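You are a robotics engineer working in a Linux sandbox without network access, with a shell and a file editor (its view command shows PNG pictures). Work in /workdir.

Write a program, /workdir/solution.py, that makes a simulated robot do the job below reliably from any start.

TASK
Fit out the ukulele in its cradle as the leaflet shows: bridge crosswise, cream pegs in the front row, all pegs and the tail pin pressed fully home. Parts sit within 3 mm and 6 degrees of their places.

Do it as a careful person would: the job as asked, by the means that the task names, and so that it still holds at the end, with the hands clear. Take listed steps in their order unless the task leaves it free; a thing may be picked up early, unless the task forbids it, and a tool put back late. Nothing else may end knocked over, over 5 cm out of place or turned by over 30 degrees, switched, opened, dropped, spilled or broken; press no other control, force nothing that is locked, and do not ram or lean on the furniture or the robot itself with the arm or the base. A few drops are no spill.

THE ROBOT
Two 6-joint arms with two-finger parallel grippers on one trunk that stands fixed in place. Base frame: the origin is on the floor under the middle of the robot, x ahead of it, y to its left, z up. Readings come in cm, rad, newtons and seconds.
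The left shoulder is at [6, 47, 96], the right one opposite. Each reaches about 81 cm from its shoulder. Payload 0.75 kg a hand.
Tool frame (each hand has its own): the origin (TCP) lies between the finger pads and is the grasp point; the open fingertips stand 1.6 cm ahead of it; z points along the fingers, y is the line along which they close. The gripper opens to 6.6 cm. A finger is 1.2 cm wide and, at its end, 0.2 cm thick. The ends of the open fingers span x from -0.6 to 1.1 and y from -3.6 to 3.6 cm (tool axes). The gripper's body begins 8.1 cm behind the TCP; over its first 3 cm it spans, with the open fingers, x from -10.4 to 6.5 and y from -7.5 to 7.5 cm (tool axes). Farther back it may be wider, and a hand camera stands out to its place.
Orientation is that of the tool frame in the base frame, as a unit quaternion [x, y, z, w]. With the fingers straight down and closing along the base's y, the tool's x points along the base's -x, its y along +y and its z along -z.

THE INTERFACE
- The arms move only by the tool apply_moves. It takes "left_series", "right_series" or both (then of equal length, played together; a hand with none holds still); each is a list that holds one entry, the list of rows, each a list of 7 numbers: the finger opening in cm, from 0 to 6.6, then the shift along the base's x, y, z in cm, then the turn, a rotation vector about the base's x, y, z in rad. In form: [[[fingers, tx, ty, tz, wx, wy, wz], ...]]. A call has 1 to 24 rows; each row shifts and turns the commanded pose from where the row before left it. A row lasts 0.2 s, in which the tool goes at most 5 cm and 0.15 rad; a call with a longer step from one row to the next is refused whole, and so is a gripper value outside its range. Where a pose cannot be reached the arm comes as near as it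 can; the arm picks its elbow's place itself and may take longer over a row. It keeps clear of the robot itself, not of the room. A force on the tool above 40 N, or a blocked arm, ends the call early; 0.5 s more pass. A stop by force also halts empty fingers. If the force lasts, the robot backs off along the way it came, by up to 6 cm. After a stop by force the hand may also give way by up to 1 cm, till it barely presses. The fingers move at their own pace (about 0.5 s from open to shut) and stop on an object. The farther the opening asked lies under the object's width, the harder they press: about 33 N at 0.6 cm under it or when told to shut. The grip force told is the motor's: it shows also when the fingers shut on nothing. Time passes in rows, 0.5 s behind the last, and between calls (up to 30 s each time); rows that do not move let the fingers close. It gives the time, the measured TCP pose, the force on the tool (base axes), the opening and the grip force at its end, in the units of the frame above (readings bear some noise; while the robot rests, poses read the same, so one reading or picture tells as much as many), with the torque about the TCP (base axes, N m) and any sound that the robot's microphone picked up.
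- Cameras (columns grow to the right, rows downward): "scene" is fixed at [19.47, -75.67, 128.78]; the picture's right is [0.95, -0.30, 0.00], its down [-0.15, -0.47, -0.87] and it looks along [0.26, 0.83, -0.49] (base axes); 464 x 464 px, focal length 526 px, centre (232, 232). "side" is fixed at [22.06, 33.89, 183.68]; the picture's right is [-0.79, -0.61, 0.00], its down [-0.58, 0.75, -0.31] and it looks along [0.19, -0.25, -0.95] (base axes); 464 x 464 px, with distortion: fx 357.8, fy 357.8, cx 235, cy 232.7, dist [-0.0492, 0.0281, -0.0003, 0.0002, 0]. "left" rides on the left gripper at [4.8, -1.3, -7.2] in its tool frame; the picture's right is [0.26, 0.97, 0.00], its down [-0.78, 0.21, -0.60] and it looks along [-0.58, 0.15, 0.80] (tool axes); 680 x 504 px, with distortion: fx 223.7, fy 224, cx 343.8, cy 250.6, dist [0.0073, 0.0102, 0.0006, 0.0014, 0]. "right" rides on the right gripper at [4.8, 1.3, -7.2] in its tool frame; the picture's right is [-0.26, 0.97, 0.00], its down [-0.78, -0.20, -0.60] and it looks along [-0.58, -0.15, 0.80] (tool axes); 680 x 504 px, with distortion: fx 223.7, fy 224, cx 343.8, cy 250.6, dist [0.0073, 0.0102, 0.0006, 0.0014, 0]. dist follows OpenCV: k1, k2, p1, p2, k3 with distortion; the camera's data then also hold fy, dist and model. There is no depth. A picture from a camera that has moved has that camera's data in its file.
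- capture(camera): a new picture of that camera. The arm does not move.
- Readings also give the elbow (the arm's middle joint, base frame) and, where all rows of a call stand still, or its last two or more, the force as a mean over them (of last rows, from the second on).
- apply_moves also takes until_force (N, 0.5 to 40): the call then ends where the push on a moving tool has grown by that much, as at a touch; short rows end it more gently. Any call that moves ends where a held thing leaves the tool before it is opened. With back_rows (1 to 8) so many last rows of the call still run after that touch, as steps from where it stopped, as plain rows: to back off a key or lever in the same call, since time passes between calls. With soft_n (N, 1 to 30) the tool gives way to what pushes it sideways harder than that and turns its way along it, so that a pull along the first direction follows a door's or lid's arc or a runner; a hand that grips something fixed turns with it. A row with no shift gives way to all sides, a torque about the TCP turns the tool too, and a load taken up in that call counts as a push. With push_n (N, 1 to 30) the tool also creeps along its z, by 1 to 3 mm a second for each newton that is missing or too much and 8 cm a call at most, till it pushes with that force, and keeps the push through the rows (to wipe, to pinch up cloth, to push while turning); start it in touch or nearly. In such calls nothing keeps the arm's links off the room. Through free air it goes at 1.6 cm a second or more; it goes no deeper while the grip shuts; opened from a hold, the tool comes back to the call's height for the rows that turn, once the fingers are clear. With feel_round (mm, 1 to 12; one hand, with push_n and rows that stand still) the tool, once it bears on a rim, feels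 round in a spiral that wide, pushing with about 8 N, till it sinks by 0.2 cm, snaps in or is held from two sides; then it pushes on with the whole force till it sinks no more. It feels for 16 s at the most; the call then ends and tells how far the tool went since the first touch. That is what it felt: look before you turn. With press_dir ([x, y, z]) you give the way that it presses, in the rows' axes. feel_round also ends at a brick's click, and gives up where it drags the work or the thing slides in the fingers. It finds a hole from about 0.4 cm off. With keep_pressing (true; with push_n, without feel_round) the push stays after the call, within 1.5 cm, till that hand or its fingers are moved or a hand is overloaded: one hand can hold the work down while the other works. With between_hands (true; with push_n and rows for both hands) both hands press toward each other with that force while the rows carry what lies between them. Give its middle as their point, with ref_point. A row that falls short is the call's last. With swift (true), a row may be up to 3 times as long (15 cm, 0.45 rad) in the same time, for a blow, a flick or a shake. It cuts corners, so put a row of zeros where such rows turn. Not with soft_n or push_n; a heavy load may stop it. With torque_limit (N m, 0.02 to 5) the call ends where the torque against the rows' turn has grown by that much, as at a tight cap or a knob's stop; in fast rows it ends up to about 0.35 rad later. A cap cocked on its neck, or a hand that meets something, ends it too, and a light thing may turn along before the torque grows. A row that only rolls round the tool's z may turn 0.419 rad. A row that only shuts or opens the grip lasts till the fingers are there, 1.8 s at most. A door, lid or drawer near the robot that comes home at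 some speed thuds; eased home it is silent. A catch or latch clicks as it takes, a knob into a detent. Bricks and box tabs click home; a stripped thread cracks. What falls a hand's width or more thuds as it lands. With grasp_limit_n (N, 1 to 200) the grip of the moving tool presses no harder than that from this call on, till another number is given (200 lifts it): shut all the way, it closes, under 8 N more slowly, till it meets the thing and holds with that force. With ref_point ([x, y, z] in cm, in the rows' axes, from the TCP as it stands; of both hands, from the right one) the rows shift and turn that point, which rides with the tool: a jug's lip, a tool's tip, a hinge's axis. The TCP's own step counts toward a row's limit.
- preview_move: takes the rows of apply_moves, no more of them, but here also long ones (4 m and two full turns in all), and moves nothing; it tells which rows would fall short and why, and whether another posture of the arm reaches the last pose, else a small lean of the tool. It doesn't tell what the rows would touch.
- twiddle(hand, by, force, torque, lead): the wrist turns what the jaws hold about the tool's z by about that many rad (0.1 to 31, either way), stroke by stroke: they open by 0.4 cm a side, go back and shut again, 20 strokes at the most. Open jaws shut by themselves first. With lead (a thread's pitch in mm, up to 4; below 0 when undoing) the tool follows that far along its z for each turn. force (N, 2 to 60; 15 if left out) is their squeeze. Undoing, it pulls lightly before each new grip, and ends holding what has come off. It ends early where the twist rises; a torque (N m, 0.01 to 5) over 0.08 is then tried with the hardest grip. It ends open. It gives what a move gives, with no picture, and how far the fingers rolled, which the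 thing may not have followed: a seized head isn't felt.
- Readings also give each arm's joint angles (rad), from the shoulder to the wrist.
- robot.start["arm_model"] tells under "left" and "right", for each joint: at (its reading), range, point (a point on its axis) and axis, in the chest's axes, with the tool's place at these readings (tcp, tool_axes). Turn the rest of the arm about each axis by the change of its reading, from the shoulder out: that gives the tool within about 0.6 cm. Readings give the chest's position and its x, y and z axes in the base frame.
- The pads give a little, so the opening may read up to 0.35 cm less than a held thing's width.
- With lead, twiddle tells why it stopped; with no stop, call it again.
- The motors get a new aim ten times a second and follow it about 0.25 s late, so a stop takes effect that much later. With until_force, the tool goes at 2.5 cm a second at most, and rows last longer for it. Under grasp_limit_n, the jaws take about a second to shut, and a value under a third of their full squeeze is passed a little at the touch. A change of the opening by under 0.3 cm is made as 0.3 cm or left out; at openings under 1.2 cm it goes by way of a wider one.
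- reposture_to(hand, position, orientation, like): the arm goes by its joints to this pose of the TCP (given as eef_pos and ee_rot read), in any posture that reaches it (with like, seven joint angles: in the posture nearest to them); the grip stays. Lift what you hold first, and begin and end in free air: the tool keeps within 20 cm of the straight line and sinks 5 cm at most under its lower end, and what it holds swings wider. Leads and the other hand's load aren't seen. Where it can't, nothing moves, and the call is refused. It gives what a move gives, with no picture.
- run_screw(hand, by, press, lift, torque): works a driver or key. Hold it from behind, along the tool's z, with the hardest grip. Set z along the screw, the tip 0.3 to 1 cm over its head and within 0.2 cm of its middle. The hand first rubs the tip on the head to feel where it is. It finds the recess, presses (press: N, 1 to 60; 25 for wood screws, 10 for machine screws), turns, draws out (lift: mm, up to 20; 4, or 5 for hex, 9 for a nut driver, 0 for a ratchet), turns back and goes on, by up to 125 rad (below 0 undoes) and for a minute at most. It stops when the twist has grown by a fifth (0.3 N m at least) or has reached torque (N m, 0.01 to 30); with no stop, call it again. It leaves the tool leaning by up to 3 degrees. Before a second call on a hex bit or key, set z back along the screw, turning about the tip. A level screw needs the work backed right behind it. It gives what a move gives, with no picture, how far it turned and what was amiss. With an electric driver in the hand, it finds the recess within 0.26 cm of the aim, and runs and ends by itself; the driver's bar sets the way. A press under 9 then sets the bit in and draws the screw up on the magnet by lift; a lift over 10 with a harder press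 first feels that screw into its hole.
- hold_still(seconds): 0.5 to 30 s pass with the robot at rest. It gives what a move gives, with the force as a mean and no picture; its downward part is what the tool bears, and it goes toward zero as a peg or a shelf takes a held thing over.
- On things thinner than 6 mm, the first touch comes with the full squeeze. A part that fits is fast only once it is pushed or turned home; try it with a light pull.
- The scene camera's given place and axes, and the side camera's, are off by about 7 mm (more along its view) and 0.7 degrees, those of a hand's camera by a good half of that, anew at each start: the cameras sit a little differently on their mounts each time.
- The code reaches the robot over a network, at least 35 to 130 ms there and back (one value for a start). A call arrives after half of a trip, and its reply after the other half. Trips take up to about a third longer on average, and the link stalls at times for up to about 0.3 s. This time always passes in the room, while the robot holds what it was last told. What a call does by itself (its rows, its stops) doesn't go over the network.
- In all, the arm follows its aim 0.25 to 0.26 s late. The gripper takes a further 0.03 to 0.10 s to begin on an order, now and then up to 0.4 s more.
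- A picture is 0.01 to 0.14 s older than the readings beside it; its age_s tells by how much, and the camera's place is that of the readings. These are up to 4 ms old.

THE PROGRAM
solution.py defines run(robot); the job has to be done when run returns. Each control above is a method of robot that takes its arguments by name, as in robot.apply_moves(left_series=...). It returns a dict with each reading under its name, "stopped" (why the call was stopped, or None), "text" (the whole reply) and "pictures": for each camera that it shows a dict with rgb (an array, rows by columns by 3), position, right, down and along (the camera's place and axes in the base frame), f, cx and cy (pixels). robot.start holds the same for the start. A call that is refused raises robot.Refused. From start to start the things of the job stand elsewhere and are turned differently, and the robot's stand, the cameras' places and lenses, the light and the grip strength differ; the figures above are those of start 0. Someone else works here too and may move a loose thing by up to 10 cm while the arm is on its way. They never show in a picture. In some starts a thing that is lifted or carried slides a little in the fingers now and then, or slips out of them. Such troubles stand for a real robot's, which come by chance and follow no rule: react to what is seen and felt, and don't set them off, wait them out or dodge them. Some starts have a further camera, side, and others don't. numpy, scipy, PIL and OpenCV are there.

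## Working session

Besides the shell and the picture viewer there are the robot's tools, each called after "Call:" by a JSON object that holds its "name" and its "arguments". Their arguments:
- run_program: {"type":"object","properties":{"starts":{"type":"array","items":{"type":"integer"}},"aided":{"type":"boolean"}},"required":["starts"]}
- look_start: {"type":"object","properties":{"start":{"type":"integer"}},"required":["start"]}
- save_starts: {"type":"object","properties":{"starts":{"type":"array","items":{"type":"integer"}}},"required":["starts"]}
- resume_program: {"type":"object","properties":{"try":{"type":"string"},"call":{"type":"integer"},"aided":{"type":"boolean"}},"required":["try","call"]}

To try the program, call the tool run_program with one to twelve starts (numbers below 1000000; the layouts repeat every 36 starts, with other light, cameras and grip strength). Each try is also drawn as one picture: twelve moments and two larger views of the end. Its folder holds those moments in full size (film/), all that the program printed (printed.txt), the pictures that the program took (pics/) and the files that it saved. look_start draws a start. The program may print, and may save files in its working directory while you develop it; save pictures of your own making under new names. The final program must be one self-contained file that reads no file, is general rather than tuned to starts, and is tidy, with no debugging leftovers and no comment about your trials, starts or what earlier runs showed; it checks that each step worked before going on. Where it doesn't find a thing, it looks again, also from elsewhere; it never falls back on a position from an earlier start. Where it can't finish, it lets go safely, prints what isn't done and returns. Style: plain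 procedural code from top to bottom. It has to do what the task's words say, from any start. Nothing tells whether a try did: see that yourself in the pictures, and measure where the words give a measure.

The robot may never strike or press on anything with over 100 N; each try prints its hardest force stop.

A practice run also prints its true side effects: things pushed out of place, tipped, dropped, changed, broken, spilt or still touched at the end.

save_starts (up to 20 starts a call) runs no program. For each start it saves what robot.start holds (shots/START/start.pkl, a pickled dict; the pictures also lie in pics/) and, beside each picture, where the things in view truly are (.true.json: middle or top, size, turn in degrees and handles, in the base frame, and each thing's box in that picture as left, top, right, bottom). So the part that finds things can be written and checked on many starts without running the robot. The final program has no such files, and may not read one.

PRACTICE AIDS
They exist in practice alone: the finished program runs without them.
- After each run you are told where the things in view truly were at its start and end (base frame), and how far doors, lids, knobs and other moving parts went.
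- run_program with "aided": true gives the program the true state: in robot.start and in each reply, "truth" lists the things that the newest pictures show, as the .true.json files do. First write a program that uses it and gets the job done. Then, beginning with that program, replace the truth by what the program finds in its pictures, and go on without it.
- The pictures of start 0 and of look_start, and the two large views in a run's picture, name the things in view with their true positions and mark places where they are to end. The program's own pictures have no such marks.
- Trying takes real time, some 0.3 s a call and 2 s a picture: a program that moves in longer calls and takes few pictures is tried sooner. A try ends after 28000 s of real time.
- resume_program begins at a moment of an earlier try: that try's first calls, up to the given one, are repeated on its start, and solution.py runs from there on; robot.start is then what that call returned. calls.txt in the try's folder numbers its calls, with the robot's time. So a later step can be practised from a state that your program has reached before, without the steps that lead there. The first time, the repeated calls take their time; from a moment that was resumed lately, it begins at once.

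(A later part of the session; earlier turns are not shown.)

```bash
cd /workdir && cat src/30_vision.py src/35_things.py src/40_scene.py
```

```text
# ---------------------------------------------------------------- fitting shapes to pictures


def read_picture(picture):
    """A picture brought to even exposure, with the colour of the table in it and the camera's lens."""
    rgb = picture["rgb"].astype(np.float32)
    few = rgb[::4, ::4].reshape(-1, 3)
    log = np.log(few + 2)
    green = (2 * log[:, 1] - log[:, 0] - log[:, 2] > 0.25) & (log[:, 1] > log[:, 0] + 0.03) & (few[:, 1] > 0.35 * np.percentile(few[:, 1], 80))
    table = np.median(few[green], axis=0) if green.mean() > 0.01 else np.array([0.83, 1, 0.76]) * 0.8 * np.percentile(few[:, 1], 80)
    gain = 120 / max(table[1], 5)
    return dict(rgb=rgb * np.float32(gain), table=np.log(table * gain + 6).astype(np.float32), maps={},
                dist=np.array(picture.get("dist", np.zeros(5)), float), focal=np.array([picture["f"], picture.get("fy", picture["f"])]),
                centre=np.array([picture["cx"], picture["cy"]]) - 0.5)


def to_pixels(view, flat):
    """Pixels of points given on the plane one unit ahead of the camera."""
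    k1, k2, p1, p2, _ = view["dist"]
    x, y = np.clip(flat[..., 0], -4, 4), np.clip(flat[..., 1], -4, 4)
    r2 = x * x + y * y
    gain = 1 + k1 * r2 + k2 * r2 * r2
    bent = np.stack([x * gain + 2 * p1 * x * y + p2 * (r2 + 2 * x * x), y * gain + p1 * (r2 + 2 * y * y) + 2 * p2 * x * y], -1)
    return bent * view["focal"] + view["centre"]


def from_pixels(view, pixels):
    flat = (np.asarray(pixels, float) - view["centre"]) / view["focal"]
    for _ in range(12):
        flat = flat + 0.8 * (pixels - to_pixels(view, flat)) / view["focal"]
    return np.concatenate([flat, np.ones(flat.shape[:-1] + (1,))], -1)


def flatten(points):
    return points[..., :2] / np.maximum(points[..., 2:], 0.3)


def project(view, points):
    return to_pixels(view, flatten(carry(inv(view["pose"]), points)))


def in_frame(view, pixels, margin=3):
    height, width = view["rgb"].shape[:2]
    return ((pixels >= margin) & (pixels <= [width - 1 - margin, height - 1 - margin])).all(-1)


def lookup(image, pixels, border=cv2.BORDER_REPLICATE):
    return cv2.remap(image, pixels.astype(np.float32), None, cv2.INTER_LINEAR, borderMode=border)


def hues(view, rgb):
    log = np.log(np.maximum(rgb, 0) + 6) - view["table"]
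    return np.stack([log[..., 0] - log[..., 1], log[..., 2] - log[..., 1], log[..., 1]], -1)


def likeness(hue, boxes):
    excess = [np.maximum(np.maximum(boxes[..., k, :, 0] - hue, hue - boxes[..., k, :, 1]), 0) / PAINT_SOFT for k in (0, 1)]
    return np.exp(-0.5 * np.minimum(*(np.einsum("...i,...i", e, e) for e in excess)))


def paint_map(view, paint, blur=0):
    maps = view["maps"]
    if "hue" not in maps:
        maps["hue"] = hues(view, cv2.GaussianBlur(view["rgb"], (0, 0), 0.7))
    if (paint, blur) not in maps:
        maps[paint, blur] = (cv2.GaussianBlur(paint_map(view, paint), (0, 0), blur) if blur
                             else likeness(maps["hue"], PAINT_BOX[paint]))
    return maps[paint, blur]


def cast(rays, pieces, own=None):
    """Depth and paint of what rays from the camera meet first. Pieces are (solid, its pose in the camera's frame)."""
    depth, paint = np.full(len(rays), np.inf), np.full(len(rays), PAINT["any"])
    directions = unit(rays)
    for k, (piece, T) in enumerate(pieces):
        middle = carry(T, piece["middle"])
        far = np.linalg.norm(middle)
        near = directions @ middle > (np.sqrt(far ** 2 - piece["radius"] ** 2) if far > piece["radius"] else -far)
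        if own is not None:
            near &= own != k
        if not near.any():
            continue
        normals = piece["planes"][:, :3] @ T[:3, :3].T
        offsets = piece["planes"][:, 3] - normals @ T[:3, 3]
        rate = rays[near] @ normals.T
        rate[np.abs(rate) < 1e-9] = 1e-9
        t = -offsets / rate
        enter, leave = np.where(rate < 0, t, 0).max(1), np.where(rate > 0, t, np.inf).min(1)
        hit = (enter < leave) & (enter < depth[near])
        rows = np.flatnonzero(near)[hit]
        depth[rows], paint[rows] = enter[hit], piece["paint"]
    return depth, paint


def pieces_of(view, placed):
    to_camera = inv(view["pose"])
    return [(piece, to_camera @ T) for form, T in placed for piece in form["solids"]]


def edge_samples(view, placed, others=(), step=3.0, margin=2.0):
    """Points along the edges of the placed shapes that the camera sees past each other and the other shapes."""
    rows, count = [np.zeros((0, 10))], 0
    for form, T in placed:
        C = inv(view["pose"]) @ T
        m = form["marks"]
        a, b = carry(C, m[:, :3]), carry(C, m[:, 3:6])
        wall_seen = (np.cross(b - a, C[:3, 2]) * a).sum(1) < 0
        along, inward = (flatten(a + 0.01 * unit(step)) - flatten(a) for step in (b - a, np.cross(C[:3, 2], b - a)))
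        breadth = 100 * view["focal"][0] * m[:, 10] * np.abs((unit(along)[:, ::-1] * inward) @ [1, -1])
        keep = (unit(a) @ C[:3, 2] < -0.12) & (breadth > 2.4) & ((m[:, 9] == 0) | ((m[:, 9] > 0) == wall_seen))
        rows.append(np.c_[b, a, m[:, 6:9], np.full(len(m), -1)][keep])
        for piece in form["solids"]:
            points = carry(C, piece["points"])
            if piece["weight"] and points[:, 2].min() > 0.5:
                rim = points[cv2.convexHull(flatten(points).astype(np.float32) * 200, returnPoints=False)[:, 0]]
                rest = np.tile([piece["paint"], PAINT["any"], piece["weight"], count], (len(rim), 1))
                rows.append(np.c_[rim, np.roll(rim, -1, 0), rest])
            count += 1
    rows = np.vstack(rows)
    rows = rows[(rows[:, 2] > 0.5) & (rows[:, 5] > 0.5)]
    ends = to_pixels(view, flatten(rows[:, :6].reshape(-1, 2, 3)))
    lengths = np.minimum(np.linalg.norm(ends[:, 1] - ends[:, 0], axis=1), 900)
    total = np.cumsum(lengths)
    places = np.arange(step / 2, total[-1], step) if len(rows) else np.zeros(0)
    k = np.searchsorted(total, places)
    share = 1 - (total[k] - places) / np.maximum(lengths[k], 1e-9)
    rows = rows[k]
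    share = share * rows[:, 2] / (share * rows[:, 2] + (1 - share) * rows[:, 5])
    points = rows[:, :3] + share[:, None] * (rows[:, 3:6] - rows[:, :3])
    flat = flatten(points)
    pixels = to_pixels(view, flat)
    along = unit(to_pixels(view, flatten(points + 1e-3 * unit(rows[:, 3:6] - rows[:, :3]))) - pixels)
    outward = np.c_[along[:, 1], -along[:, 0]]
    keep = in_frame(view, pixels)
    rows, points, flat, pixels, outward = (v[keep] for v in (rows, points, flat, pixels, outward))
    inside, outside, own = rows[:, 6].astype(int), rows[:, 7].astype(int), rows[:, 9].astype(int)
    pieces = pieces_of(view, [*placed, *others])
    keep = np.ones(len(rows), bool)
    for side in (-1, 1):
        depth, paint = cast(np.c_[flat + side * margin * outward / view["focal"], np.ones(len(flat))], pieces, own)
        keep &= depth > points[:, 2] - np.where(own < 0, 0.25 + 0.035 * points[:, 2], 0.1)
    keep &= (own < 0) | (paint != inside)
    found = dict(points=carry(view["pose"], points), pixels=pixels, outward=outward, inside=inside, outside=outside, weight=rows[:, 8])
    return {name: values[keep] for name, values in found.items()}


def pixel_rates(view, points, pivot):
    """How the pixels of points move as their body is twisted about the pivot."""
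    base = project(view, points)
    rates = np.stack([(project(view, points + 0.01 * e) - base) / 0.01 for e in np.eye(3)], -1)
    return np.concatenate([rates, -rates @ skew(points - pivot)], -1)


def find_edges(view, samples, reach):
    """For each sample: how far outward its edge lies in the picture, and how well that edge matches its paints."""
    pixels, outward = samples["pixels"], samples["outward"]
    steps = np.arange(-2 * (reach + 2), 2 * (reach + 2) + 1) / 2
    line = pixels[:, None] + steps[:, None] * outward[:, None]
    along = (outward[:, ::-1] * [1, -1])[:, None]
    profile = sum(lookup(view["rgb"], line + s * along) for s in (-0.8, 0, 0.8)) / 3
    hue = hues(view, profile)
    inner, outer = hue[:, :-8], hue[:, 8:]
    box_in, box_out = PAINT_BOX[samples["inside"]][:, None], PAINT_BOX[samples["outside"]][:, None]
    match = np.where((samples["outside"] == PAINT["any"])[:, None], 1 - 0.7 * likeness(outer, box_in), likeness(outer, box_out))
    match = match * likeness(inner, box_in)
    contrast = profile[:, 8:] - profile[:, :-8]
    slope = ((profile[:, 5:-3] - profile[:, 3:-5]) * unit(contrast)).sum(-1)
    level = profile[:, 4:-4].mean(-1) + 25
    quality = match * np.clip(slope / level / 0.12 - 0.25, 0, 1)
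    peak = (slope[:, 1:-1] >= slope[:, :-2]) & (slope[:, 1:-1] > slope[:, 2:])
    offsets = steps[5:-5]
    worth = peak * quality[:, 1:-1] * np.sqrt(np.maximum(slope[:, 1:-1], 0)) * np.exp(-(offsets / reach) ** 2)
    k, n = worth.argmax(1), np.arange(len(pixels))
    a, b, c = slope[n, k], slope[n, k + 1], slope[n, k + 2]
    fine = np.clip(0.25 * (a - c) / np.minimum(a - 2 * b + c, -1e-6), -0.25, 0.25)
    return offsets[k] + fine, quality[n, k + 1] * peak[n, k]


def sift(view, form, T, cov, others, blurs, dice):
    """The pose within the covariance at which the shape's paints best lie on those of the picture."""
    start, root = T, np.linalg.cholesky(cov)
    mean, scatter = np.zeros(6), 2 * np.eye(6)
    for blur in blurs:
        T = twisted(start, root @ mean)
        s = edge_samples(view, [(form, T)], others, step=max(2.0, blur), margin=1.0)
        if len(s["pixels"]) < 8:
            return T
        thin = slice(None, None, 1 + len(s["pixels"]) // 260)
        s = {name: values[thin] for name, values in s.items()}
        rates = pixel_rates(view, s["points"], T[:3, 3]) @ root
        free = s["outside"] == PAINT["any"]
        centre = mean
        for _ in range(3):
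            tries = np.r_[[mean], dice.multivariate_normal(mean, scatter, 500)]
            pixels = s["pixels"] + np.einsum("nij,kj->kni", rates, tries - centre)
            score = np.zeros(pixels.shape[:2])
            for paint in np.unique(s["inside"]):
                rows, image = s["inside"] == paint, paint_map(view, paint, blur)
                span = (blur + 0.7) * s["outward"][rows]
                score[:, rows] = lookup(image, pixels[:, rows] - span) - lookup(image, pixels[:, rows] + span)
            for paint in np.unique(s["outside"][~free]):
                rows, image = s["outside"] == paint, paint_map(view, paint, blur)
                span = (blur + 0.7) * s["outward"][rows]
                score[:, rows] = (score[:, rows] + lookup(image, pixels[:, rows] + span) - lookup(image, pixels[:, rows] - span)) / 2
            total = (score * in_frame(view, pixels, 0)).mean(1) - 0.002 * (tries ** 2).sum(1)
            best = tries[np.argsort(-total)[:25]]
            mean, scatter = best[:6].mean(0), 0.85 * np.cov(best.T) + 0.2 * scatter
    return twisted(start, root @ mean)


def snap(view, form, expected, cov, others, T):
    """Draws the shape's edges from pose T onto those of the picture."""
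    prior = np.linalg.inv(cov)
    for reach in (5, 3, 2):
        s = edge_samples(view, [(form, T)], others, step=2.5)
        if len(s["pixels"]) < 8:
            return dict(pose=expected, cov=cov, share=0.0, count=0)
        offsets, quality = find_edges(view, s, reach)
        rates = np.einsum("ni,nij->nj", s["outward"], pixel_rates(view, s["points"], T[:3, 3]))
        gone, twist = twist_to(expected, T), np.zeros(6)
        for scale in np.geomspace(0.6 * reach, 0.22 * reach + 0.1, 6):
            weight = 1.5 * quality * s["weight"] / (1 + ((offsets - rates @ twist) / scale) ** 2) ** 2
            information = prior + (rates.T * weight) @ rates
            twist = np.linalg.solve(information, (rates.T * weight) @ offsets - prior @ gone)
        T = twisted(T, twist)
    good = (quality > 0.25) & (np.abs(offsets - rates @ twist) < 1.0)
    return dict(pose=T, cov=np.linalg.inv(information), share=np.average(good, weights=s["weight"]), count=int(good.sum()))


def merit(found):
    return found["share"] * found["count"] ** 0.5


def fit(view, form, T, cov, others=(), start=None, tries=3):
    """Fits a shape that is expected at T, within cov (start: where it is known to show). Gives its pose,
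    that pose's covariance, the share of its visible edges that were found, and their number."""
    best = snap(view, form, T, cov, others, T if start is None else start)
    s = edge_samples(view, [(form, T)], others, step=6)
    if start is not None or len(s["pixels"]) < 4:
        return best
    rates = np.einsum("ni,nij->nj", s["outward"], pixel_rates(view, s["points"], T[:3, 3]))
    doubt = np.sqrt(np.einsum("ni,ij,nj", rates, cov, rates) / len(rates))
    blurs = [blur for blur in (16, 10, 6, 3, 1.5) if blur <= max(1.5, min(doubt, 0.3 * np.ptp(s["pixels"], axis=0).max()))]
    dice, rough = np.random.default_rng(0), T
    for _ in range(tries):
        rough = sift(view, form, rough, cov, others, blurs, dice)
        found = snap(view, form, T, cov, others, rough)
        if merit(found) > 1.05 * merit(best):
            best = found
        if best["share"] > 0.75:
            break
    return best


# ---------------------------------------------------------------- the things of the job (cm)

# The ukulele's frame: the middle of the sound hole on the top face, y toward the tail.
HALF_BODY = np.array([[1.31, 10.54], [2.92, 10.26], [4.39, 9.63], [5.78, 8.57], [6.83, 7.08], [7.68, 5.47], [8.14, 3.41],
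                      [8.33, 1.2], [8.31, -1.02], [7.83, -3.04], [7.08, -5.52], [5.88, -8.11], [5.12, -10.37], [4.55, -12.34],
                      [3.43, -14.69], [2.36, -16.59], [2.2, -18.0], [2.11, -25.0], [2.11, -31.89], [2.78, -33.09],
                      [3.72, -34.65], [3.85, -37.0], [3.95, -41.0], [3.97, -44.61], [3.45, -45.83], [2.53, -46.48], [1.38, -46.9]])
TOP_HEIGHT = 3.8
TAIL_HOLE, NUT_SLOT, DOWELS = 8.3, -31.85, (-14.5, -27.5)
MEDALLION_PITS = [(2.7, -8.5), (-2.7, -8.5)]
PEG_ROWS, PEG_COLUMNS = {"black": 2.3, "cream": -2.3}, (-35.5, -38.5, -41.5, -44.5)
FINGERTIP = np.array([0.34, 0.0, 1.6])


def mirrored(half):
    return np.r_[half[::-1], half * [-1, 1]]


def ukulele_shape():
    edges = [marks(mirrored(HALF_BODY), -0.1, 4, "orange", "table", 0.3, -1), marks(mirrored(HALF_BODY), -2.5, 4, "orange", "any", 0.1, 1),
             marks(circle(0.43, 0, TAIL_HOLE, 16), 0, 0.85, "ink", "orange"), marks(oblong(3.66, 0.87, 0, NUT_SLOT), 0, 0.85, "ink", "orange", 0.5),
             marks(circle(5.05, n=48), 0, 0.5, "any", "orange", 0.3, -1)]
    for k in range(36):
        angles, radii = (10 * k + np.array([-4.18, 0, 4.18])) * DEG, np.array([5.47, 6.59, 5.47])
        edges.append(marks(np.c_[radii * np.cos(angles), radii * np.sin(angles)], 0, 0.5, "ink", "orange", closed=False))
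    edges += [marks(circle(0.435, x, y, 16), 0, 0.85, "ink", "orange") for x in PEG_ROWS.values() for y in PEG_COLUMNS]
    edges += [marks(circle(1.45, x, y), 0, 1.5, "any", "orange", 0.5, -1) for x, y in MEDALLION_PITS]
    solids = [prism(mirrored(HALF_BODY[a:b]) * [0.97, 1], -2.5, -0.1, "orange", 0) for a, b in ((15, 19), (0, 16), (18, 27))]
< truncated lines 283-311 >
...k in range(6)])


def soundboard_shape():
    return shape([prism(oblong(5.4, 1.8), 0.6, 1.8, "brown", 1.5), prism(circle(5, n=48), 0, 0.6, "wood", 0.7)],
                 [marks(oblong(4.47, 0.48), 1.8, 0.48, "ink", weight=0.5)])


def fretboard_shape():
    return shape([prism(oblong(4.2, 20.4), 0, 0.8, "brown")], [marks(circle(0.345, 0, y, 12), 0.8, 0.69, "ink") for y in (6.65, -6.35)])


def rack_shape():
    return shape([prism(oblong(9.43, 23.9), 0, 1.75, "wood")])


def block_shape():
    return shape([prism(oblong(6, 10), 0, 1.0, "wood")], [marks(oblong(3.65, 0.9, 0, -3), 1.0, 0.9, "any", "wood", 0.5)])


def leaflet_shape():
    """The room behind the ukulele in which the leaflet leans back."""
    return shape([solid([(x, y, z - TOP_HEIGHT) for x, z in ((10, 0), (24, 27), (45, 27), (45, 0)) for y in (-56, 14)], "any", 0)])


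def across(axis, width, heights, drawback=0.0):
    return [(np.array([0, 0, z]), np.eye(3)["xy".index(axis)], width, drawback + 0.3 * k) for k, z in enumerate(heights)]


# Per kind: its shape; the ways it can lie (turn about x, and the turn about z after which it looks the same); where to
# pinch it (point, closing direction, width, drawback); the step between turns that fit alike; the foot that goes into its
# seat, and how deep; how closely to aim; from what depth on it is caught; how near the bottom it counts as home; and the
# forces with which to push it in from the grip and to press it from above.
LOOSE_FIT = dict(depth=0.6, leeway=0.02, entry=0.1, home=0.15, pushes=(2,), presses=(5, 10))
PUSH_FIT = dict(lies=[(0, 15), (82, 360)], alike=15, foot=at_height(circle(0.3, n=8), 0), depth=1.35, leeway=0.04, entry=0.2, home=0.06,
                pushes=(9, 14), presses=(18, 26, 34))
KINDS = {
    "ukulele": dict(form=ukulele_shape(), lies=[(0, 360)], raised=TOP_HEIGHT - 2.5),
    "rack": dict(form=rack_shape(), lies=[(0, 180)]),
    "block": dict(form=block_shape(), lies=[(0, 360)]),
    "soundboard": dict(LOOSE_FIT, form=soundboard_shape(), lies=[(0, 180)], alike=180, foot=at_height(circle(5), 0),
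                       pinches=across("y", 1.8, [1.1]) + across("x", 5.4, [1.1], 2.0)),
    "fretboard": dict(LOOSE_FIT, form=fretboard_shape(), lies=[(0, 180)], alike=360, raised=0.4, slant=np.array([0.4, 3, 10]),
                      foot=np.array([[0.5, 6.65, 0], [-0.5, 6.65, 0], [0, -6.35, 0]]), depth=0.9, leeway=0.04, entry=0.28,
                      pinches=[(np.array([0, y, 0.4]), np.eye(3)[0], 4.2, (y / 6) ** 2) for y in range(-8, 9, 2)]),
    "nut": dict(LOOSE_FIT, form=shape([prism(oblong(3.6, 0.8), 0, 1.8, "ebony")]), lies=[(0, 180), (90, 180)], alike=180,
                foot=at_height(oblong(3.6, 0.8), 0), pinches=across("y", 0.8, [1.1, 1.4]) + across("x", 3.6, [1.1, 1.4], 0.6)),
    "saddle": dict(LOOSE_FIT, form=shape([prism(oblong(4.4, 0.4), 0, 1.9, "cream")]), lies=[(0, 180), (90, 180)], alike=180,
                   foot=at_height(oblong(4.4, 0.4), 0), pinches=across("y", 0.4, [1.2]) + across("x", 4.4, [1.2], 0.6)),
    "medallion": dict(LOOSE_FIT, form=medallion_shape(), lies=[(0, 60)], alike=15, foot=at_height(circle(1.4), 0), pinches=across("x", 2.8, [0.85])),
    "tail pin": dict(PUSH_FIT, form=pin_shape(), pinches=across("x", 1.8, [2.2])),
    "cream peg": dict(PUSH_FIT, form=peg_shape("cream"), pinches=across("x", 1.6, [2.75])),
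    "black peg": dict(PUSH_FIT, form=peg_shape("ebony"), pinches=across("x", 1.6, [2.75])),
}


# ---------------------------------------------------------------- where things are, and how well that is known
# Each thing (the table and the hands too) has a pose on what carries it. One covariance spans them all.

TABLE_HEIGHT = 74.0
MAP_CORNER, MAP_SIZE, MAP_STEP = np.array([15.0, -75.0]), (425, 750), 0.2


def add_thing(world, name, **facts):
    count = len(world["cov"])
    world["cov"] = np.pad(world["cov"], (0, 6))
    world["things"][name] = dict(name=name, slot=slice(count, count + 6), on=None, local=None, **facts)
    return world["things"][name]


def place_of(thing):
    return thing["local"] if thing["on"] is None else place_of(thing["on"]) @ thing["local"]


def known(thing):
    return thing["local"] is not None and (thing["on"] is None or known(thing["on"]))


def carrier_axes(thing):
    return np.kron(np.eye(2), np.eye(3) if thing["on"] is None else place_of(thing["on"])[:3, :3])


def loosen(world, thing, cov):
    axes = carrier_axes(thing)
    world["cov"][thing["slot"], thing["slot"]] += axes.T @ cov @ axes


def put(world, thing, T, cov, on=None):
    thing.update(on=on, local=T if on is None else inv(place_of(on)) @ T)
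    world["cov"][thing["slot"], :] = world["cov"][:, thing["slot"]] = 0
    loosen(world, thing, cov)


def sway(world, thing, point):
    """How a point that rides with the thing is twisted by errors in all the poses."""
    rates = np.zeros((6, len(world["cov"])))
    while thing is not None:
        arm = np.eye(6)
        arm[:3, 3:] = -skew(point - place_of(thing)[:3, 3])
        rates[:, thing["slot"]] = arm @ carrier_axes(thing)
        thing = thing["on"]
    return rates


def around_it(world, *but):
    return [(t["form"], place_of(t)) for t in world["things"].values() if "form" in t and known(t) and not any(t is b for b in but)]


def in_the_way(world, view, thing):
    return around_it(world, thing) + [(view["fingers"], place_of(view["arm"]))]


def doubt_of(world, view, thing):
    point = place_of(thing)[:3, 3]
    rates = sway(world, thing, point) - sway(world, view["arm"], point)
    return rates, rates @ world["cov"] @ rates.T + spread(0.005, 0.02)


def sighting(world, view, thing, slack=0, start=None):
    return fit(view, thing["form"], place_of(thing), doubt_of(world, view, thing)[1] + slack, in_the_way(world, view, thing), start)


def locate(world, view, thing, least=0.5, slack=None, start=None):
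    """Fits a thing where it is expected, or within the slack if it fits much better there.
    If it is found, corrects its pose, the hand's, and all that hangs on them."""
    if not known(thing):
        return False
    found = sighting(world, view, thing, start=start)
    if slack is not None and found["share"] < 0.8:
        moved = sighting(world, view, thing, slack)
        if merit(moved) > 1.35 * merit(found) and moved["share"] > least:
            loosen(world, thing, slack)
            found = moved
    if found["share"] < least or found["count"] < 12:
        return False
    rates, cov = doubt_of(world, view, thing)
    seen = inv(view["pose"]) @ found["pose"]
    gain = world["cov"] @ rates.T @ np.linalg.inv(cov)
    world["cov"] -= gain @ (cov - found["cov"]) @ gain.T
    for _ in range(3):
        step = gain @ twist_to(place_of(thing), view["pose"] @ seen)
        for other in filter(known, world["things"].values()):
            other["local"] = twisted(other["local"], step[other["slot"]])
        view["pose"] = place_of(view["arm"]) @ view["arm"]["mount"]
    return True


def cells(points):
    return np.clip(np.round((points[..., :2] - MAP_CORNER) / MAP_STEP).astype(int), 0, np.array(MAP_SIZE) - 1)


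def cell_points(stride=1):
    return np.stack(np.meshgrid(*(np.arange(0, n, stride) for n in MAP_SIZE), indexing="ij"), -1) * MAP_STEP + MAP_CORNER


def height_map(world, *but):
    """The height of the table and of what stands on it, seen from above."""
    heights, points = np.full(MAP_SIZE, place_of(world["things"]["table"])[2, 3], np.float32), cell_points()
    placed, ukulele = around_it(world, *but), world["things"]["ukulele"]
    for form, T in placed + ([(leaflet_shape(), place_of(ukulele))] if known(ukulele) else []):
        for piece in form["solids"]:
            corners = cells(carry(T, piece["points"]))
            (x0, y0), (x1, y1) = corners.min(0), corners.max(0) + 1
            normals = piece["planes"][:, :3] @ T[:3, :3].T
            normals[np.abs(normals[:, 2]) < 1e-6, 2] = 1e-6
            z = -(points[x0:x1, y0:y1] @ normals[:, :2].T + piece["planes"][:, 3] - normals @ T[:3, 3]) / normals[:, 2]
            top, bottom = z[..., normals[:, 2] > 0].min(-1), z[..., normals[:, 2] < 0].max(-1)
            heights[x0:x1, y0:y1] = np.maximum(heights[x0:x1, y0:y1], np.where(top > bottom, top, 0))
    return heights


def under(grid, points):
    where = cells(points)
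    return grid[where[..., 0], where[..., 1]]


def corners_of(form):
    return np.vstack([piece["points"] for piece in form["solids"]])


def lying(thing, degrees):
    """The thing turned about x and set down, with the middle of its first piece over the origin."""
    T = spin("x", degrees)
    middle = carry(T, thing["form"]["solids"][0]["middle"])
    return shifted(T, [-middle[0], -middle[1], thing.get("raised", 0) - carry(T, corners_of(thing["form"]))[:, 2].min()])


def probes_of(form, T):
    """Points on top of a shape with their paints, and points just outside it at its foot and at its top."""
    corners, dice = carry(T, corners_of(form)), np.random.default_rng(0)
    gap = 0.5 + 0.03 * np.ptp(corners[:, :2], axis=0).max()
    points = dice.uniform(corners[:, :2].min(0) - gap, corners[:, :2].max(0) + gap, (900, 2))
    above = pose([0, 0, 500], about(0, np.pi))
    depth, paints = cast(np.c_[points * [1, -1] / 500, np.ones(len(points))], pieces_of(dict(pose=above), [(form, T)]))
    on = np.isfinite(depth)
    away = np.linalg.norm(points[:, None] - points[on], axis=-1).min(1)
    ring = points[(away > 0.6 * gap) & (away < 1.2 * gap)][:40]
    rows = np.concatenate([np.flatnonzero(on & (paints == paint))[:40] for paint in np.unique(paints[on])])
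    return np.c_[points, 500 - depth][rows], paints[rows], [at_height(ring, z) for z in (corners[:, 2].min(), corners[:, 2].max())]


def ground_in(view, others):
    """Where the picture shows the table, or other things that are known to stand there."""
    covered = np.zeros(view["rgb"].shape[:2], np.float32)
    for piece, T in pieces_of(view, others):
        points = carry(T, piece["points"])
        if points[:, 2].min() > 0.5:
            cv2.fillConvexPoly(covered, cv2.convexHull(to_pixels(view, flatten(points)).clip(-2000, 2000).astype(np.int32)), 0.7)
    return np.maximum(paint_map(view, PAINT["table"]), covered)


def guesses(world, view, thing, heights):
    """Poses at which the picture has the thing's paints and the ground round them, the likeliest first."""
    others, found = in_the_way(world, view, thing), []
    first = thing["form"]["solids"][0]
    size = np.ptp(corners_of(thing["form"])[:, :2], axis=0).max()
    spots = cell_points(2 + int(size / 12)).reshape(-1, 2)
    spots = np.c_[spots, under(heights, spots)]
    spots = spots[spots[:, 2] < heights.min() + (7 if thing.get("handled") else 1)]
    ground, bare = ground_in(view, others), paint_map(view, PAINT["table"])
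    shows = cv2.dilate(paint_map(view, first["paint"], 1.5), np.ones((9, 9))) * (1 - bare) > 0.3
    for tip, period in thing["lies"]:
        base = lying(thing, tip)
        middles = spots + carry(base, first["middle"])
        pixels, ahead = project(view, middles), carry(inv(view["pose"]), middles)
        rows = np.flatnonzero(in_frame(view, pixels) & (ahead[:, 2] > 3) & (np.linalg.norm(ahead, axis=1) < 45 + size))
        rows = rows[shows[tuple(pixels[rows].round().astype(int).T[::-1])]]
        depth, paint = cast(ahead[rows] / ahead[rows, 2:], pieces_of(view, others))
        rows = rows[depth > ahead[rows, 2] + np.where(paint == first["paint"], 5, 0)][:30000]
        if not len(rows):
            continue
        clear = lookup(ground, project(view, spots[rows, None] + at_height(circle(min(size / 2 + 1, 8), n=12), 0))).mean(1)
        rows = np.random.default_rng(0).permutation(rows[clear >= min(0.5, clear.max() - 0.2)])[:1200]
        inner, paints, outer = probes_of(thing["form"], base)
        for yaw in np.arange(-period / 2, period / 2, np.clip(300 / size, 5, 20)):
            R = spin("z", yaw)
            inside = project(view, spots[rows, None] + carry(R, inner))
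            outside = [project(view, spots[rows, None] + carry(R, ring)) for ring in outer]
            score = sum(lookup(paint_map(view, p), inside[:, paints == p], cv2.BORDER_CONSTANT).sum(1) for p in set(paints)) / len(paints)
            score += np.maximum(*(lookup(ground, ring) for ring in outside)).mean(1) - lookup(bare, inside).mean(1)
            found += [(score[k], shifted(R @ base, spots[rows[k]])) for k in np.argsort(-score)[:12]]
    best = []
    for score, T in sorted(found, key=lambda pair: -pair[0]):
        apart = (twist_to(T, other) for other in best)
        if score > 0.8 and len(best) < 6 and all(np.linalg.norm(d[:3]) > 1 + size / 25 or np.linalg.norm(d[3:]) > 0.7 for d in apart):
            best.append(T)
    return best


def search(world, view, thing):
    """Looks for a thing anywhere in the picture."""
    table, heights, best = world["things"]["table"], height_map(world, thing), None
    slant = thing.get("slant", np.array([0.02, 0.2, 0.2]))
    rough = 0.4 + np.ptp(corners_of(thing["form"])) / 40
    for T in guesses(world, view, thing, heights):
        camera = sway(world, table, T[:3, 3]) - sway(world, view["arm"], T[:3, 3])
        cov = spread([rough, rough, slant[0]], [*slant[1:], 10], about(2, heading(T) * DEG)) + camera @ world["cov"] @ camera.T
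        found = fit(view, thing["form"], T, cov, in_the_way(world, view, thing), tries=1)
        found["worth"] = found["share"] * min(found["count"], 30) / 30
        middle = carry(found["pose"], thing["form"]["solids"][0]["middle"])
        if found["worth"] > 0.65 and under(heights, middle) < middle[2] and (best is None or found["worth"] > best["worth"]):
            best, guess = found, T
    return best is not None and settle_on(world, view, thing, guess, best["pose"], slant)


def settle_on(world, view, thing, guess, seen, slant):
    """Enters a thing that rests on its support like the guess and shows in the picture at the pose seen."""
    T = twisted(guess, twist_to(guess, seen) * [1, 1, 0, 0, 0, 1])
    put(world, thing, T, spread([5, 5, slant[0]], [*slant[1:], 30], about(2, heading(T) * DEG)), world["things"]["table"])
    return locate(world, view, thing, start=seen)


def in_plain_view(world, view, thing):
    shown = [len(edge_samples(view, [(thing["form"], place_of(thing))], others, 2.5)["pixels"]) for others in (in_the_way(world, view, thing), ())]
    return shown[0] > max(30, 0.6 * shown[1]) and in_frame(view, project(view, place_of(thing)[:3, 3]), 25)


def review(world, view, thing):
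    """Checks a thing's place against the picture, and searches the picture for it if it is unknown or not where it was."""
    if locate(world, view, thing, least=0.8):
        return True
    if known(thing) and not in_plain_view(world, view, thing):
        return False
    if search(world, view, thing) or locate(world, view, thing):
        return True
    thing["local"] = None
    return False
```

```bash
cd /workdir && cat src/50_arm.py src/60_plan.py src/70_survey.py
```

```text
# ---------------------------------------------------------------- the arms
# A joint rests short of its aim by its sag and friction. That lag is learnt for either way of moving and added to the aim.

LAGS = np.array([[0, -1.1, -0.5, 0, 0, 0], [0.11, 1.05, 0.45, 0.15, 0.25, 0.14]]).T * DEG
LAG_DOUBT = np.array([[0.1, 0.4, 0.4, 0.15, 0.2, 0.15], [0.05, 0.25, 0.15, 0.08, 0.1, 0.08]]).T * DEG
LAG_SCATTER = np.array([0.1, 0.16, 0.19, 0.14, 0.18, 0.16]) * DEG
LAG_DRIFT = np.array([0.01, 0.05, 0.06, 0.04, 0.06, 0.05]) * DEG
STIFFNESS = np.array([43, 265, 227, 40, 50, 15]) * 100.0
WIDE_OPEN = 6.6


def camera_pose(picture):
    u, _, v = np.linalg.svd(np.array([picture["right"], picture["down"], picture["along"]]).T)
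    return pose(picture["position"], u @ v)


def add_arm(world, hand):
    start = world["robot"].start
    links, q = links_of(start, hand), np.array(start[hand + "_joint angles"])[TURNING]
    mount = inv(tool_at(links, q)) @ camera_pose(start["pictures"][hand])
    arm = add_thing(world, hand, links=links, q=q, aim=q, lags=LAGS.copy(), lag_cov=LAG_DOUBT[..., None] ** 2 * np.eye(2), opening=WIDE_OPEN,
                    width=start[hand + "_width"], mount=mount, told_mount=mount, looked_from=q, astray=True)
    put(world, arm, tool_at(links, q), spread(0.5, 3))
    return arm


def misreading(arm):
    return twist_to(tool_at(arm["links"], arm["q"]), arm["local"])


def as_read(arm, T):
    """What the arm reads when its tool is truly at T (one pose or a stack)."""
    error, T = misreading(arm), np.array(T)
    T[..., :3, 3] -= error[:3]
    T[..., :3, :3] = turn(-error[3:]) @ T[..., :3, :3]
    return T


def note_joints(arm, q):
    arm.update(local=twisted(tool_at(arm["links"], q), misreading(arm)), q=q)


def note(world, reply):
    for arm in world["arms"]:
        axes = tool_at(arm["links"], np.array(reply[arm["name"] + "_joint angles"])[TURNING])[:3, :3]
        note_joints(arm, joints_for(arm["links"], pose(reply[arm["name"] + "_eef_pos"], axes)))
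        arm["width"] = reply[arm["name"] + "_width"]


def lag_terms(arm, q, way):
    """What sag and friction count for in the lags of joints that have moved that way. The shoulder's grow with the reach."""
    reach = np.linalg.norm((tool_at(arm["links"], q)[:3, 3] - arm["links"]["shoulder"])[:2])
    return np.c_[np.ones(6), way] * np.array([1, reach / 50, 1, 1, 1, 1])[:, None]


def learn_lags(arm, way):
    terms = lag_terms(arm, arm["q"], way)
    for j in np.flatnonzero(way):
        cov, miss = arm["lag_cov"][j], arm["aim"][j] - arm["q"][j] - terms[j] @ arm["lags"][j]
        gain = cov @ terms[j] / max(terms[j] @ cov @ terms[j] + LAG_SCATTER[j] ** 2, abs(miss) * LAG_SCATTER[j] / 2)
        arm["lags"][j] += gain * miss
        cov -= np.outer(gain, terms[j] @ cov)


def send(world, arm, aims, **options):
    """Plays joint aims, a row each. True if they all ran."""
    rows = []
    for aim in aims:
        step = twist_to(tool_at(arm["links"], arm["aim"]), tool_at(arm["links"], aim))
        count = int(max(np.linalg.norm(step[:3]) / 4.8, np.linalg.norm(step[3:]) / 0.14)) + 1
        rows += [[float(arm["opening"]), *(step / count).tolist()]] * count
        arm["aim"] = aim
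    for first in range(0, len(rows), 24):
        reply = world["robot"].apply_moves(**{arm["name"] + "_series": [rows[first:first + 24]]}, **options)
        note(world, reply)
        if reply["stopped"] or any("out of reach" in key for key in reply):
            for other in world["arms"]:
                other.update(aim=other["q"], astray=True)
            return False
    return True


def bearing_down(arm, newtons):
    """How far the aim has to lie beyond the joints for the fingertips to press straight down with that force."""
    T, points, axes = skeleton(arm["links"], arm["q"])
    return np.cross(axes, carry(T, FINGERTIP) - points) @ (-newtons * UP) / STIFFNESS


def follow(world, arm, path, free=True, newtons=0):
    """Takes the joints along a path, ending with that push. In free air the lags are learnt from where they come to rest."""
    last, run, aims = arm["q"], np.zeros(6), []
    for k, q in enumerate(path):
        step = (q - last) * (np.abs(q - last) > 0.05 * DEG)
        last, run = last + step, step + run * (step * run >= 0)
        lag = (lag_terms(arm, q, np.sign(run)) * arm["lags"]).sum(1)
        aims += [] if aims else [arm["q"] + lag]
        aims.append(q + lag + bearing_down(arm, newtons * (k + 1) / len(path)))
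    arm["lag_cov"][:, 0, 0] += LAG_DRIFT ** 2 * np.linalg.norm(np.abs(np.diff([arm["q"], *path], axis=0)).sum(0)) / DEG
    ran = send(world, arm, aims + aims[-1:])
    if ran and free and not arm["astray"]:
        learn_lags(arm, np.sign(run) * (np.abs(run) > 0.3 * DEG))
    return ran


def relax(world, arm):
    """Takes the push off whatever the hand bears on."""
    follow(world, arm, [arm["q"]], free=False)


def path_through(arm, goals, pace):
    """Joint angles along straight lines through true poses of the tool, eased at each of them."""
    links, path = arm["links"], [arm["q"]]
    for goal in goals:
        a, b = path[-1], joints_for(links, as_read(arm, goal))
        A, B = tool_at(links, a), tool_at(links, b)
        count = 1 + int(np.ceil(1.5 * max(np.linalg.norm(B[:3, 3] - A[:3, 3]) / pace, np.abs(b - a).max() / 0.12)))
        for share in np.arange(1, count + 1) / count:
            share = share * share * (3 - 2 * share)
            path.append(joints_for(links, pose(A[:3, 3] + share * (B[:3, 3] - A[:3, 3]), tool_at(links, a + share * (b - a))[:3, :3])))
    return path[1:]


def move(world, arm, *goals, pace=3.5, free=True, newtons=0):
    return follow(world, arm, path_through(arm, goals, pace), free, newtons)


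def steer(world, arm, goal, within, free=True):
    """Moves till the readings have the tool at the goal."""
    for _ in range(4):
        if not move(world, arm, goal, pace=1.0, free=free) or np.linalg.norm(arm["local"][:3, 3] - goal[:3, 3]) < within:
            break


def regain(world, arm):
    """After a stop the commanded pose is unknown: sets it anew, in free air."""
    for _ in range(3):
        if not arm["astray"]:
            return
        aim = joints_for(arm["links"], shifted(tool_at(arm["links"], arm["q"]), 1.5 * UP))
        aim[1:3] += max(0, 0.8 - aim[2]) * np.array([-0.55, 1])
        T = tool_at(arm["links"], aim)
        try:
            note(world, world["robot"].reposture_to(hand=arm["name"], position=T[:3, 3].tolist(), like=np.insert(aim, 2, 0).tolist(),
                                                    orientation=Rotation.from_matrix(T[:3, :3]).as_quat().tolist()))
            arm.update(aim=aim, astray=False)
        except world["robot"].Refused:
            send(world, arm, [aim + [0, -0.15, 0.2, 0, 0, 0]])


def fingers_to(world, arm, opening):
    arm["opening"] = float(np.clip(opening, 0, WIDE_OPEN))
    return send(world, arm, [arm["aim"]] * 3)


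def look(world, arm):
    """A picture of the hand's camera, by which the hand is placed against the ukulele if that shows."""
    picture = world["robot"].capture(camera=arm["name"])["pictures"][arm["name"]]
    note_joints(arm, joints_for(arm["links"], camera_pose(picture) @ inv(arm["told_mount"])))
    gone = twist_to(tool_at(arm["links"], arm["looked_from"]), tool_at(arm["links"], arm["q"]))
    far = np.linalg.norm(gone[:3]) + 8 * np.linalg.norm(gone[3:])
    loosen(world, arm, spread(min(0.05 + 0.025 * far, 0.5), min(0.15 + 0.07 * far, 1.5)))
    arm["looked_from"] = arm["q"]
    view = dict(read_picture(picture), arm=arm, pose=arm["local"] @ arm["mount"], fingers=fingers_shape(arm["width"]))
    if arm["mount"] is arm["told_mount"]:
        find_mount(world, view)
    view["placed"] = locate(world, view, world["things"]["ukulele"], least=0.55)
    return view


def find_mount(world, view):
    """Places the camera on its hand by the fingers in its picture."""
    arm = view["arm"]
    found = fit(dict(view, pose=arm["told_mount"]), view["fingers"], np.eye(4), lever(spread(0.35, 0.4), -arm["told_mount"][:3, 3]))
    if found["share"] > 0.7:
        arm["mount"] = inv(found["pose"]) @ arm["told_mount"]
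        view["pose"] = arm["local"] @ arm["mount"]
        loosen(world, arm, spread(0.4, 0.4))


def pointing(arm, x, y, z, tilt):
    """The tool at a place, leaning out from its shoulder by that many degrees."""
    bearing = np.arctan2(*(np.array([x, y]) - arm["links"]["shoulder"][:2])[::-1])
    return pose([x, y, z], about(2, bearing / 2) @ about(1, (180 - tilt) * DEG))


# ---------------------------------------------------------------- choosing hand, grip and way

HOPELESS = 50.0
FINGER_ROOM = 0.5


def gripper_points(opening):
    """Points on the gripper in the tool's frame, and the room that each needs below it."""
    fingers = [(x, side * (opening / 2 + share * (0.18 + 0.44 * back)), 1.6 - back) for back in (0, 0.5, 1.2, 2.2, 3.5, 5, 7)
               for x in np.linspace(-0.165 - 0.36 * back, 0.84 + 0.2 * back, 3 + int(back)) for share in (0, 1) for side in (-1, 1)]
    body = [(x, y, z) for x in np.linspace(-10.4, 6.5, 9) for y in np.linspace(-7.5, 7.5, 8) for z in (-8.1, -15)]
    points = np.array(fingers + body)
    return points, 0.12 * (1.6 - points[:, 2])


def widened(heights, by):
    size = 2 * int(round(by / MAP_STEP)) + 1
    return cv2.dilate(heights, cv2.getStructuringElement(cv2.MORPH_ELLIPSE, (size, size)))


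def headroom(heights, tools, points, room):
    """The least gap under the points of each of a stack of tools."""
    placed = np.einsum("nij,kj->nki", tools[:, :3, :3], points) + tools[:, None, :3, 3]
    return (placed[..., 2] - under(heights, placed) - room).min(1)


def strain(arm, tools):
    """How awkward each of a stack of tool poses is for the arm."""
    total = 0
    for q in (joints_for(arm["links"], tools), joints_for(arm["links"], as_read(arm, tools))):
        inside = np.minimum(q - arm["links"]["limits"][:, 0], arm["links"]["limits"][:, 1] - q).min(-1)
        excess = [(0.95 - q[..., 2]) / 0.3, (0.6 - q[..., 2]) / 0.08, (0.7 - q[..., 4]) / 0.3, (np.abs(q[..., 3]) - 0.7) / 0.7,
                  (np.abs(q[..., 5]) - 1.2) / 1.5, (0.2 - inside) / 0.05]
        total = total + sum(np.maximum(e, 0) ** 2 for e in excess) / 2 + HOPELESS * ((q[..., 2] < 0.3) | (q[..., 4] < 0.2))
    return total


def grips_of(part):
    """Poses of the tool in the part's frame, the width that each pinches, and its drawback."""
    grips = []
    for point, closing, width, drawback in part["pinches"]:
        for y in (closing, -closing):
            for tilt in range(-60, 61, 5):
                axes = turn(-y * tilt * DEG) @ np.c_[np.cross(y, -UP), y, -UP]
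                grips.append((pose(point - axes @ FINGERTIP, axes), width, drawback + ((tilt - 12) / (30 if tilt > 12 else 18)) ** 2))
    return [np.array(column) for column in zip(*grips)]


def twins(part, T):
    return np.array([T @ spin("z", degrees) for degrees in range(0, 360, part["alike"])])


def grip_costs(arm, grips, poses, heights, spare):
    """The cost of each grip on a part at each pose, with the fingers that much wider open than the part."""
    tools = poses[:, None] @ grips[0]
    costs = strain(arm, tools) + HOPELESS * ((tools[..., 2, 2] > -0.45) | (np.abs(tools[..., 2, 1]) > 0.4))
    for width in np.unique(grips[1]):
        rows = (costs < HOPELESS) & (grips[1] == width)
        for by, gap in ((0.2, 0.0), (0.6, 0.2)) if rows.any() else ():
            room = headroom(widened(heights, by), tools[rows], *gripper_points(min(width + spare, WIDE_OPEN)))
            costs[rows] += np.minimum((np.maximum(gap - room, 0) / 0.1) ** 2, 2 * HOPELESS if gap == 0 else 1.5)
    return costs


def plan_transfer(world, part, goals, start=None):
    """The best hand and grip to take the part from where it is, or from the start, to one of the goals."""
    heights, grips, starts, plans = height_map(world, part), grips_of(part), twins(part, place_of(part) if start is None else start), []
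    for arm in world["arms"]:
        picks, places = grip_costs(arm, grips, starts, heights, 2 * FINGER_ROOM), grip_costs(arm, grips, goals, heights, FINGER_ROOM)
        total = picks.min(0) + places.min(0) + grips[2]
        k = total.argmin()
        plans.append(dict(arm=arm, grip=grips[0][k], width=grips[1][k], cost=total[k], start=starts[picks[:, k].argmin()], goal=goals[places[:, k].argmin()]))
    return min(plans, key=lambda plan: plan["cost"])


def travel(world, arm, goal, load=None):
    """Takes the hand to the goal, as high over the things as it and its load need."""
    regain(world, arm)
    points, room = gripper_points(arm["width"])
    if load is not None:
        corners = carry(load["local"], corners_of(load["form"]))
        points, room = np.r_[points, corners], np.r_[room, np.zeros(len(corners))]
    heights, here, best = widened(height_map(world, load), 1.5), arm["local"], None
    for level in max(here[2, 3], goal[2, 3]) + np.array([0, 2, 4, 7, 11, 16]):
        way = [shifted(T, (level - T[2, 3]) * UP) for T in (here, goal)]
        path = path_through(dict(arm, q=joints_for(arm["links"], as_read(arm, way[0])), local=way[0]), way[1:], 1.5)
        tools = np.array([twisted(tool_at(arm["links"], q), misreading(arm)) for q in path])
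        gap = min(headroom(heights, tools, points, room).min(), 1.5)
        if best is None or gap > best[0] + 0.1:
            best = gap, [T for T, end in zip(way, (here, goal)) if level - end[2, 3] > 0.5]
        if gap >= 1.5:
            break
    return move(world, arm, *best[1], goal)


# ---------------------------------------------------------------- finding the things

# Places (x, y, z, tilt) from which a hand's camera takes in the table.
STATIONS = {"left": [(48, 10, 98, 15), (42, 5, 96, 0), (44, 36, 98, 0), (52, 36, 98, 25), (34, 28, 96, 0)],
            "right": [(48, -10, 98, 15), (42, -5, 96, 0), (44, -36, 98, 0), (52, -30, 98, 20), (34, -24, 96, 0)]}
PARKED = {"left": (36, 46, 102, 0), "right": (36, -46, 102, 0)}


def park(world, arm):
    if not arm.get("parked"):
        travel(world, arm, pointing(arm, *PARKED[arm["name"]]))
        arm["parked"] = True


def call_up(world, arm):
    """Gives an arm the table to itself."""
    for other in world["arms"]:
        if other is not arm:
            park(world, other)
    if arm.get("parked"):
        arm.update(parked=False, astray=True)


def stock(world, view, holder):
    """Enters what stands in a holder, which is turned whichever way round the picture bears out."""
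    parts = [part for part in world["parts"] if part.get("kept", [None])[0] is holder and not part.get("handled")]
    fingers = [(view["fingers"], place_of(view["arm"]))]
    ways = [holder["local"] @ spin("z", degrees) for degrees in range(0, 360, holder["lies"][0][1])]
    scores = [sum(fit(view, part["form"], place_of(holder["on"]) @ way @ part["kept"][1], spread(0.2, 1), fingers, tries=1)["share"] for part in parts)
              for way in ways]
    if max(scores) > 0.3 * len(parts):
        holder.update(local=ways[np.argmax(scores)], stocked=True)
        for part in parts:
            put(world, part, place_of(holder) @ part["kept"][1], lever(spread([0.04, 0.04, 0.02], [1.5, 1.5, 5]), -1.3 * UP), holder)


def take_stock(world, view):
    """Checks or finds all that stands free on the table."""
    for thing in world["things"].values():
        if "form" in thing and not thing.get("done") and (thing.get("handled") or "kept" not in thing):
            if thing["name"] == "ukulele" and view["placed"] or thing.get("stocked"):
                continue
            if review(world, view, thing) and thing["name"] in ("rack", "block"):
                stock(world, view, thing)


def survey(world, enough, jitter=0.0):
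    """Looks over the table from one station after another till there is enough."""
    for arm in world["arms"]:
        for k, (x, y, z, tilt) in enumerate(STATIONS[arm["name"]]):
            if enough(arm, k):
                break
            call_up(world, arm)
            travel(world, arm, pointing(arm, x + jitter, y + 2 * jitter, z - abs(jitter), tilt))
            take_stock(world, look(world, arm))


def set_up(robot):
    """The world before anything is seen: the table, the hands, and the parts with their seats, in the leaflet's order."""
    world = dict(robot=robot, things={}, cov=np.zeros((0, 0)), parts=[])
    put(world, add_thing(world, "table"), pose([50, 0, TABLE_HEIGHT]), spread([0, 0, 0.5], 0))
    world["arms"] = [add_arm(world, hand) for hand in ("left", "right")]
    ukulele, rack, block = (add_thing(world, name, **KINDS[name]) for name in ("ukulele", "rack", "block"))

    def add_part(name, kind, host, place, kept=None):
        part = add_thing(world, name, kind=kind, host=host, seat=pose(place), **KINDS[kind])
        if kept:
            part["kept"] = kept[0], pose(kept[1])
        world["parts"].append(part)
        return part

    soundboard = add_part("soundboard", "soundboard", ukulele, (0, 0, -0.6))
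    add_part("fretboard", "fretboard", ukulele, (0, -21.15, 0))
    add_part("nut", "nut", ukulele, (0, NUT_SLOT, -0.6))
    add_part("saddle", "saddle", soundboard, (0, 0, 1.2), (block, (0, 3, 0.5)))
    add_part("tail pin", "tail pin", ukulele, (0, TAIL_HOLE, -1.35), (rack, (0, -10, 0.4)))
    for k, (x, y) in enumerate(MEDALLION_PITS):
        add_part(f"medallion {k + 1}", "medallion", ukulele, (x, y, -0.6))
    for colour, x in PEG_ROWS.items():
        for k, y in enumerate(PEG_COLUMNS):
            add_part(f"{colour} peg {k + 1}", f"{colour} peg", ukulele, (x, y, -1.35), (rack, (2.75 * np.sign(x), 10 - 5 * k, 0.4)))
    return world
```

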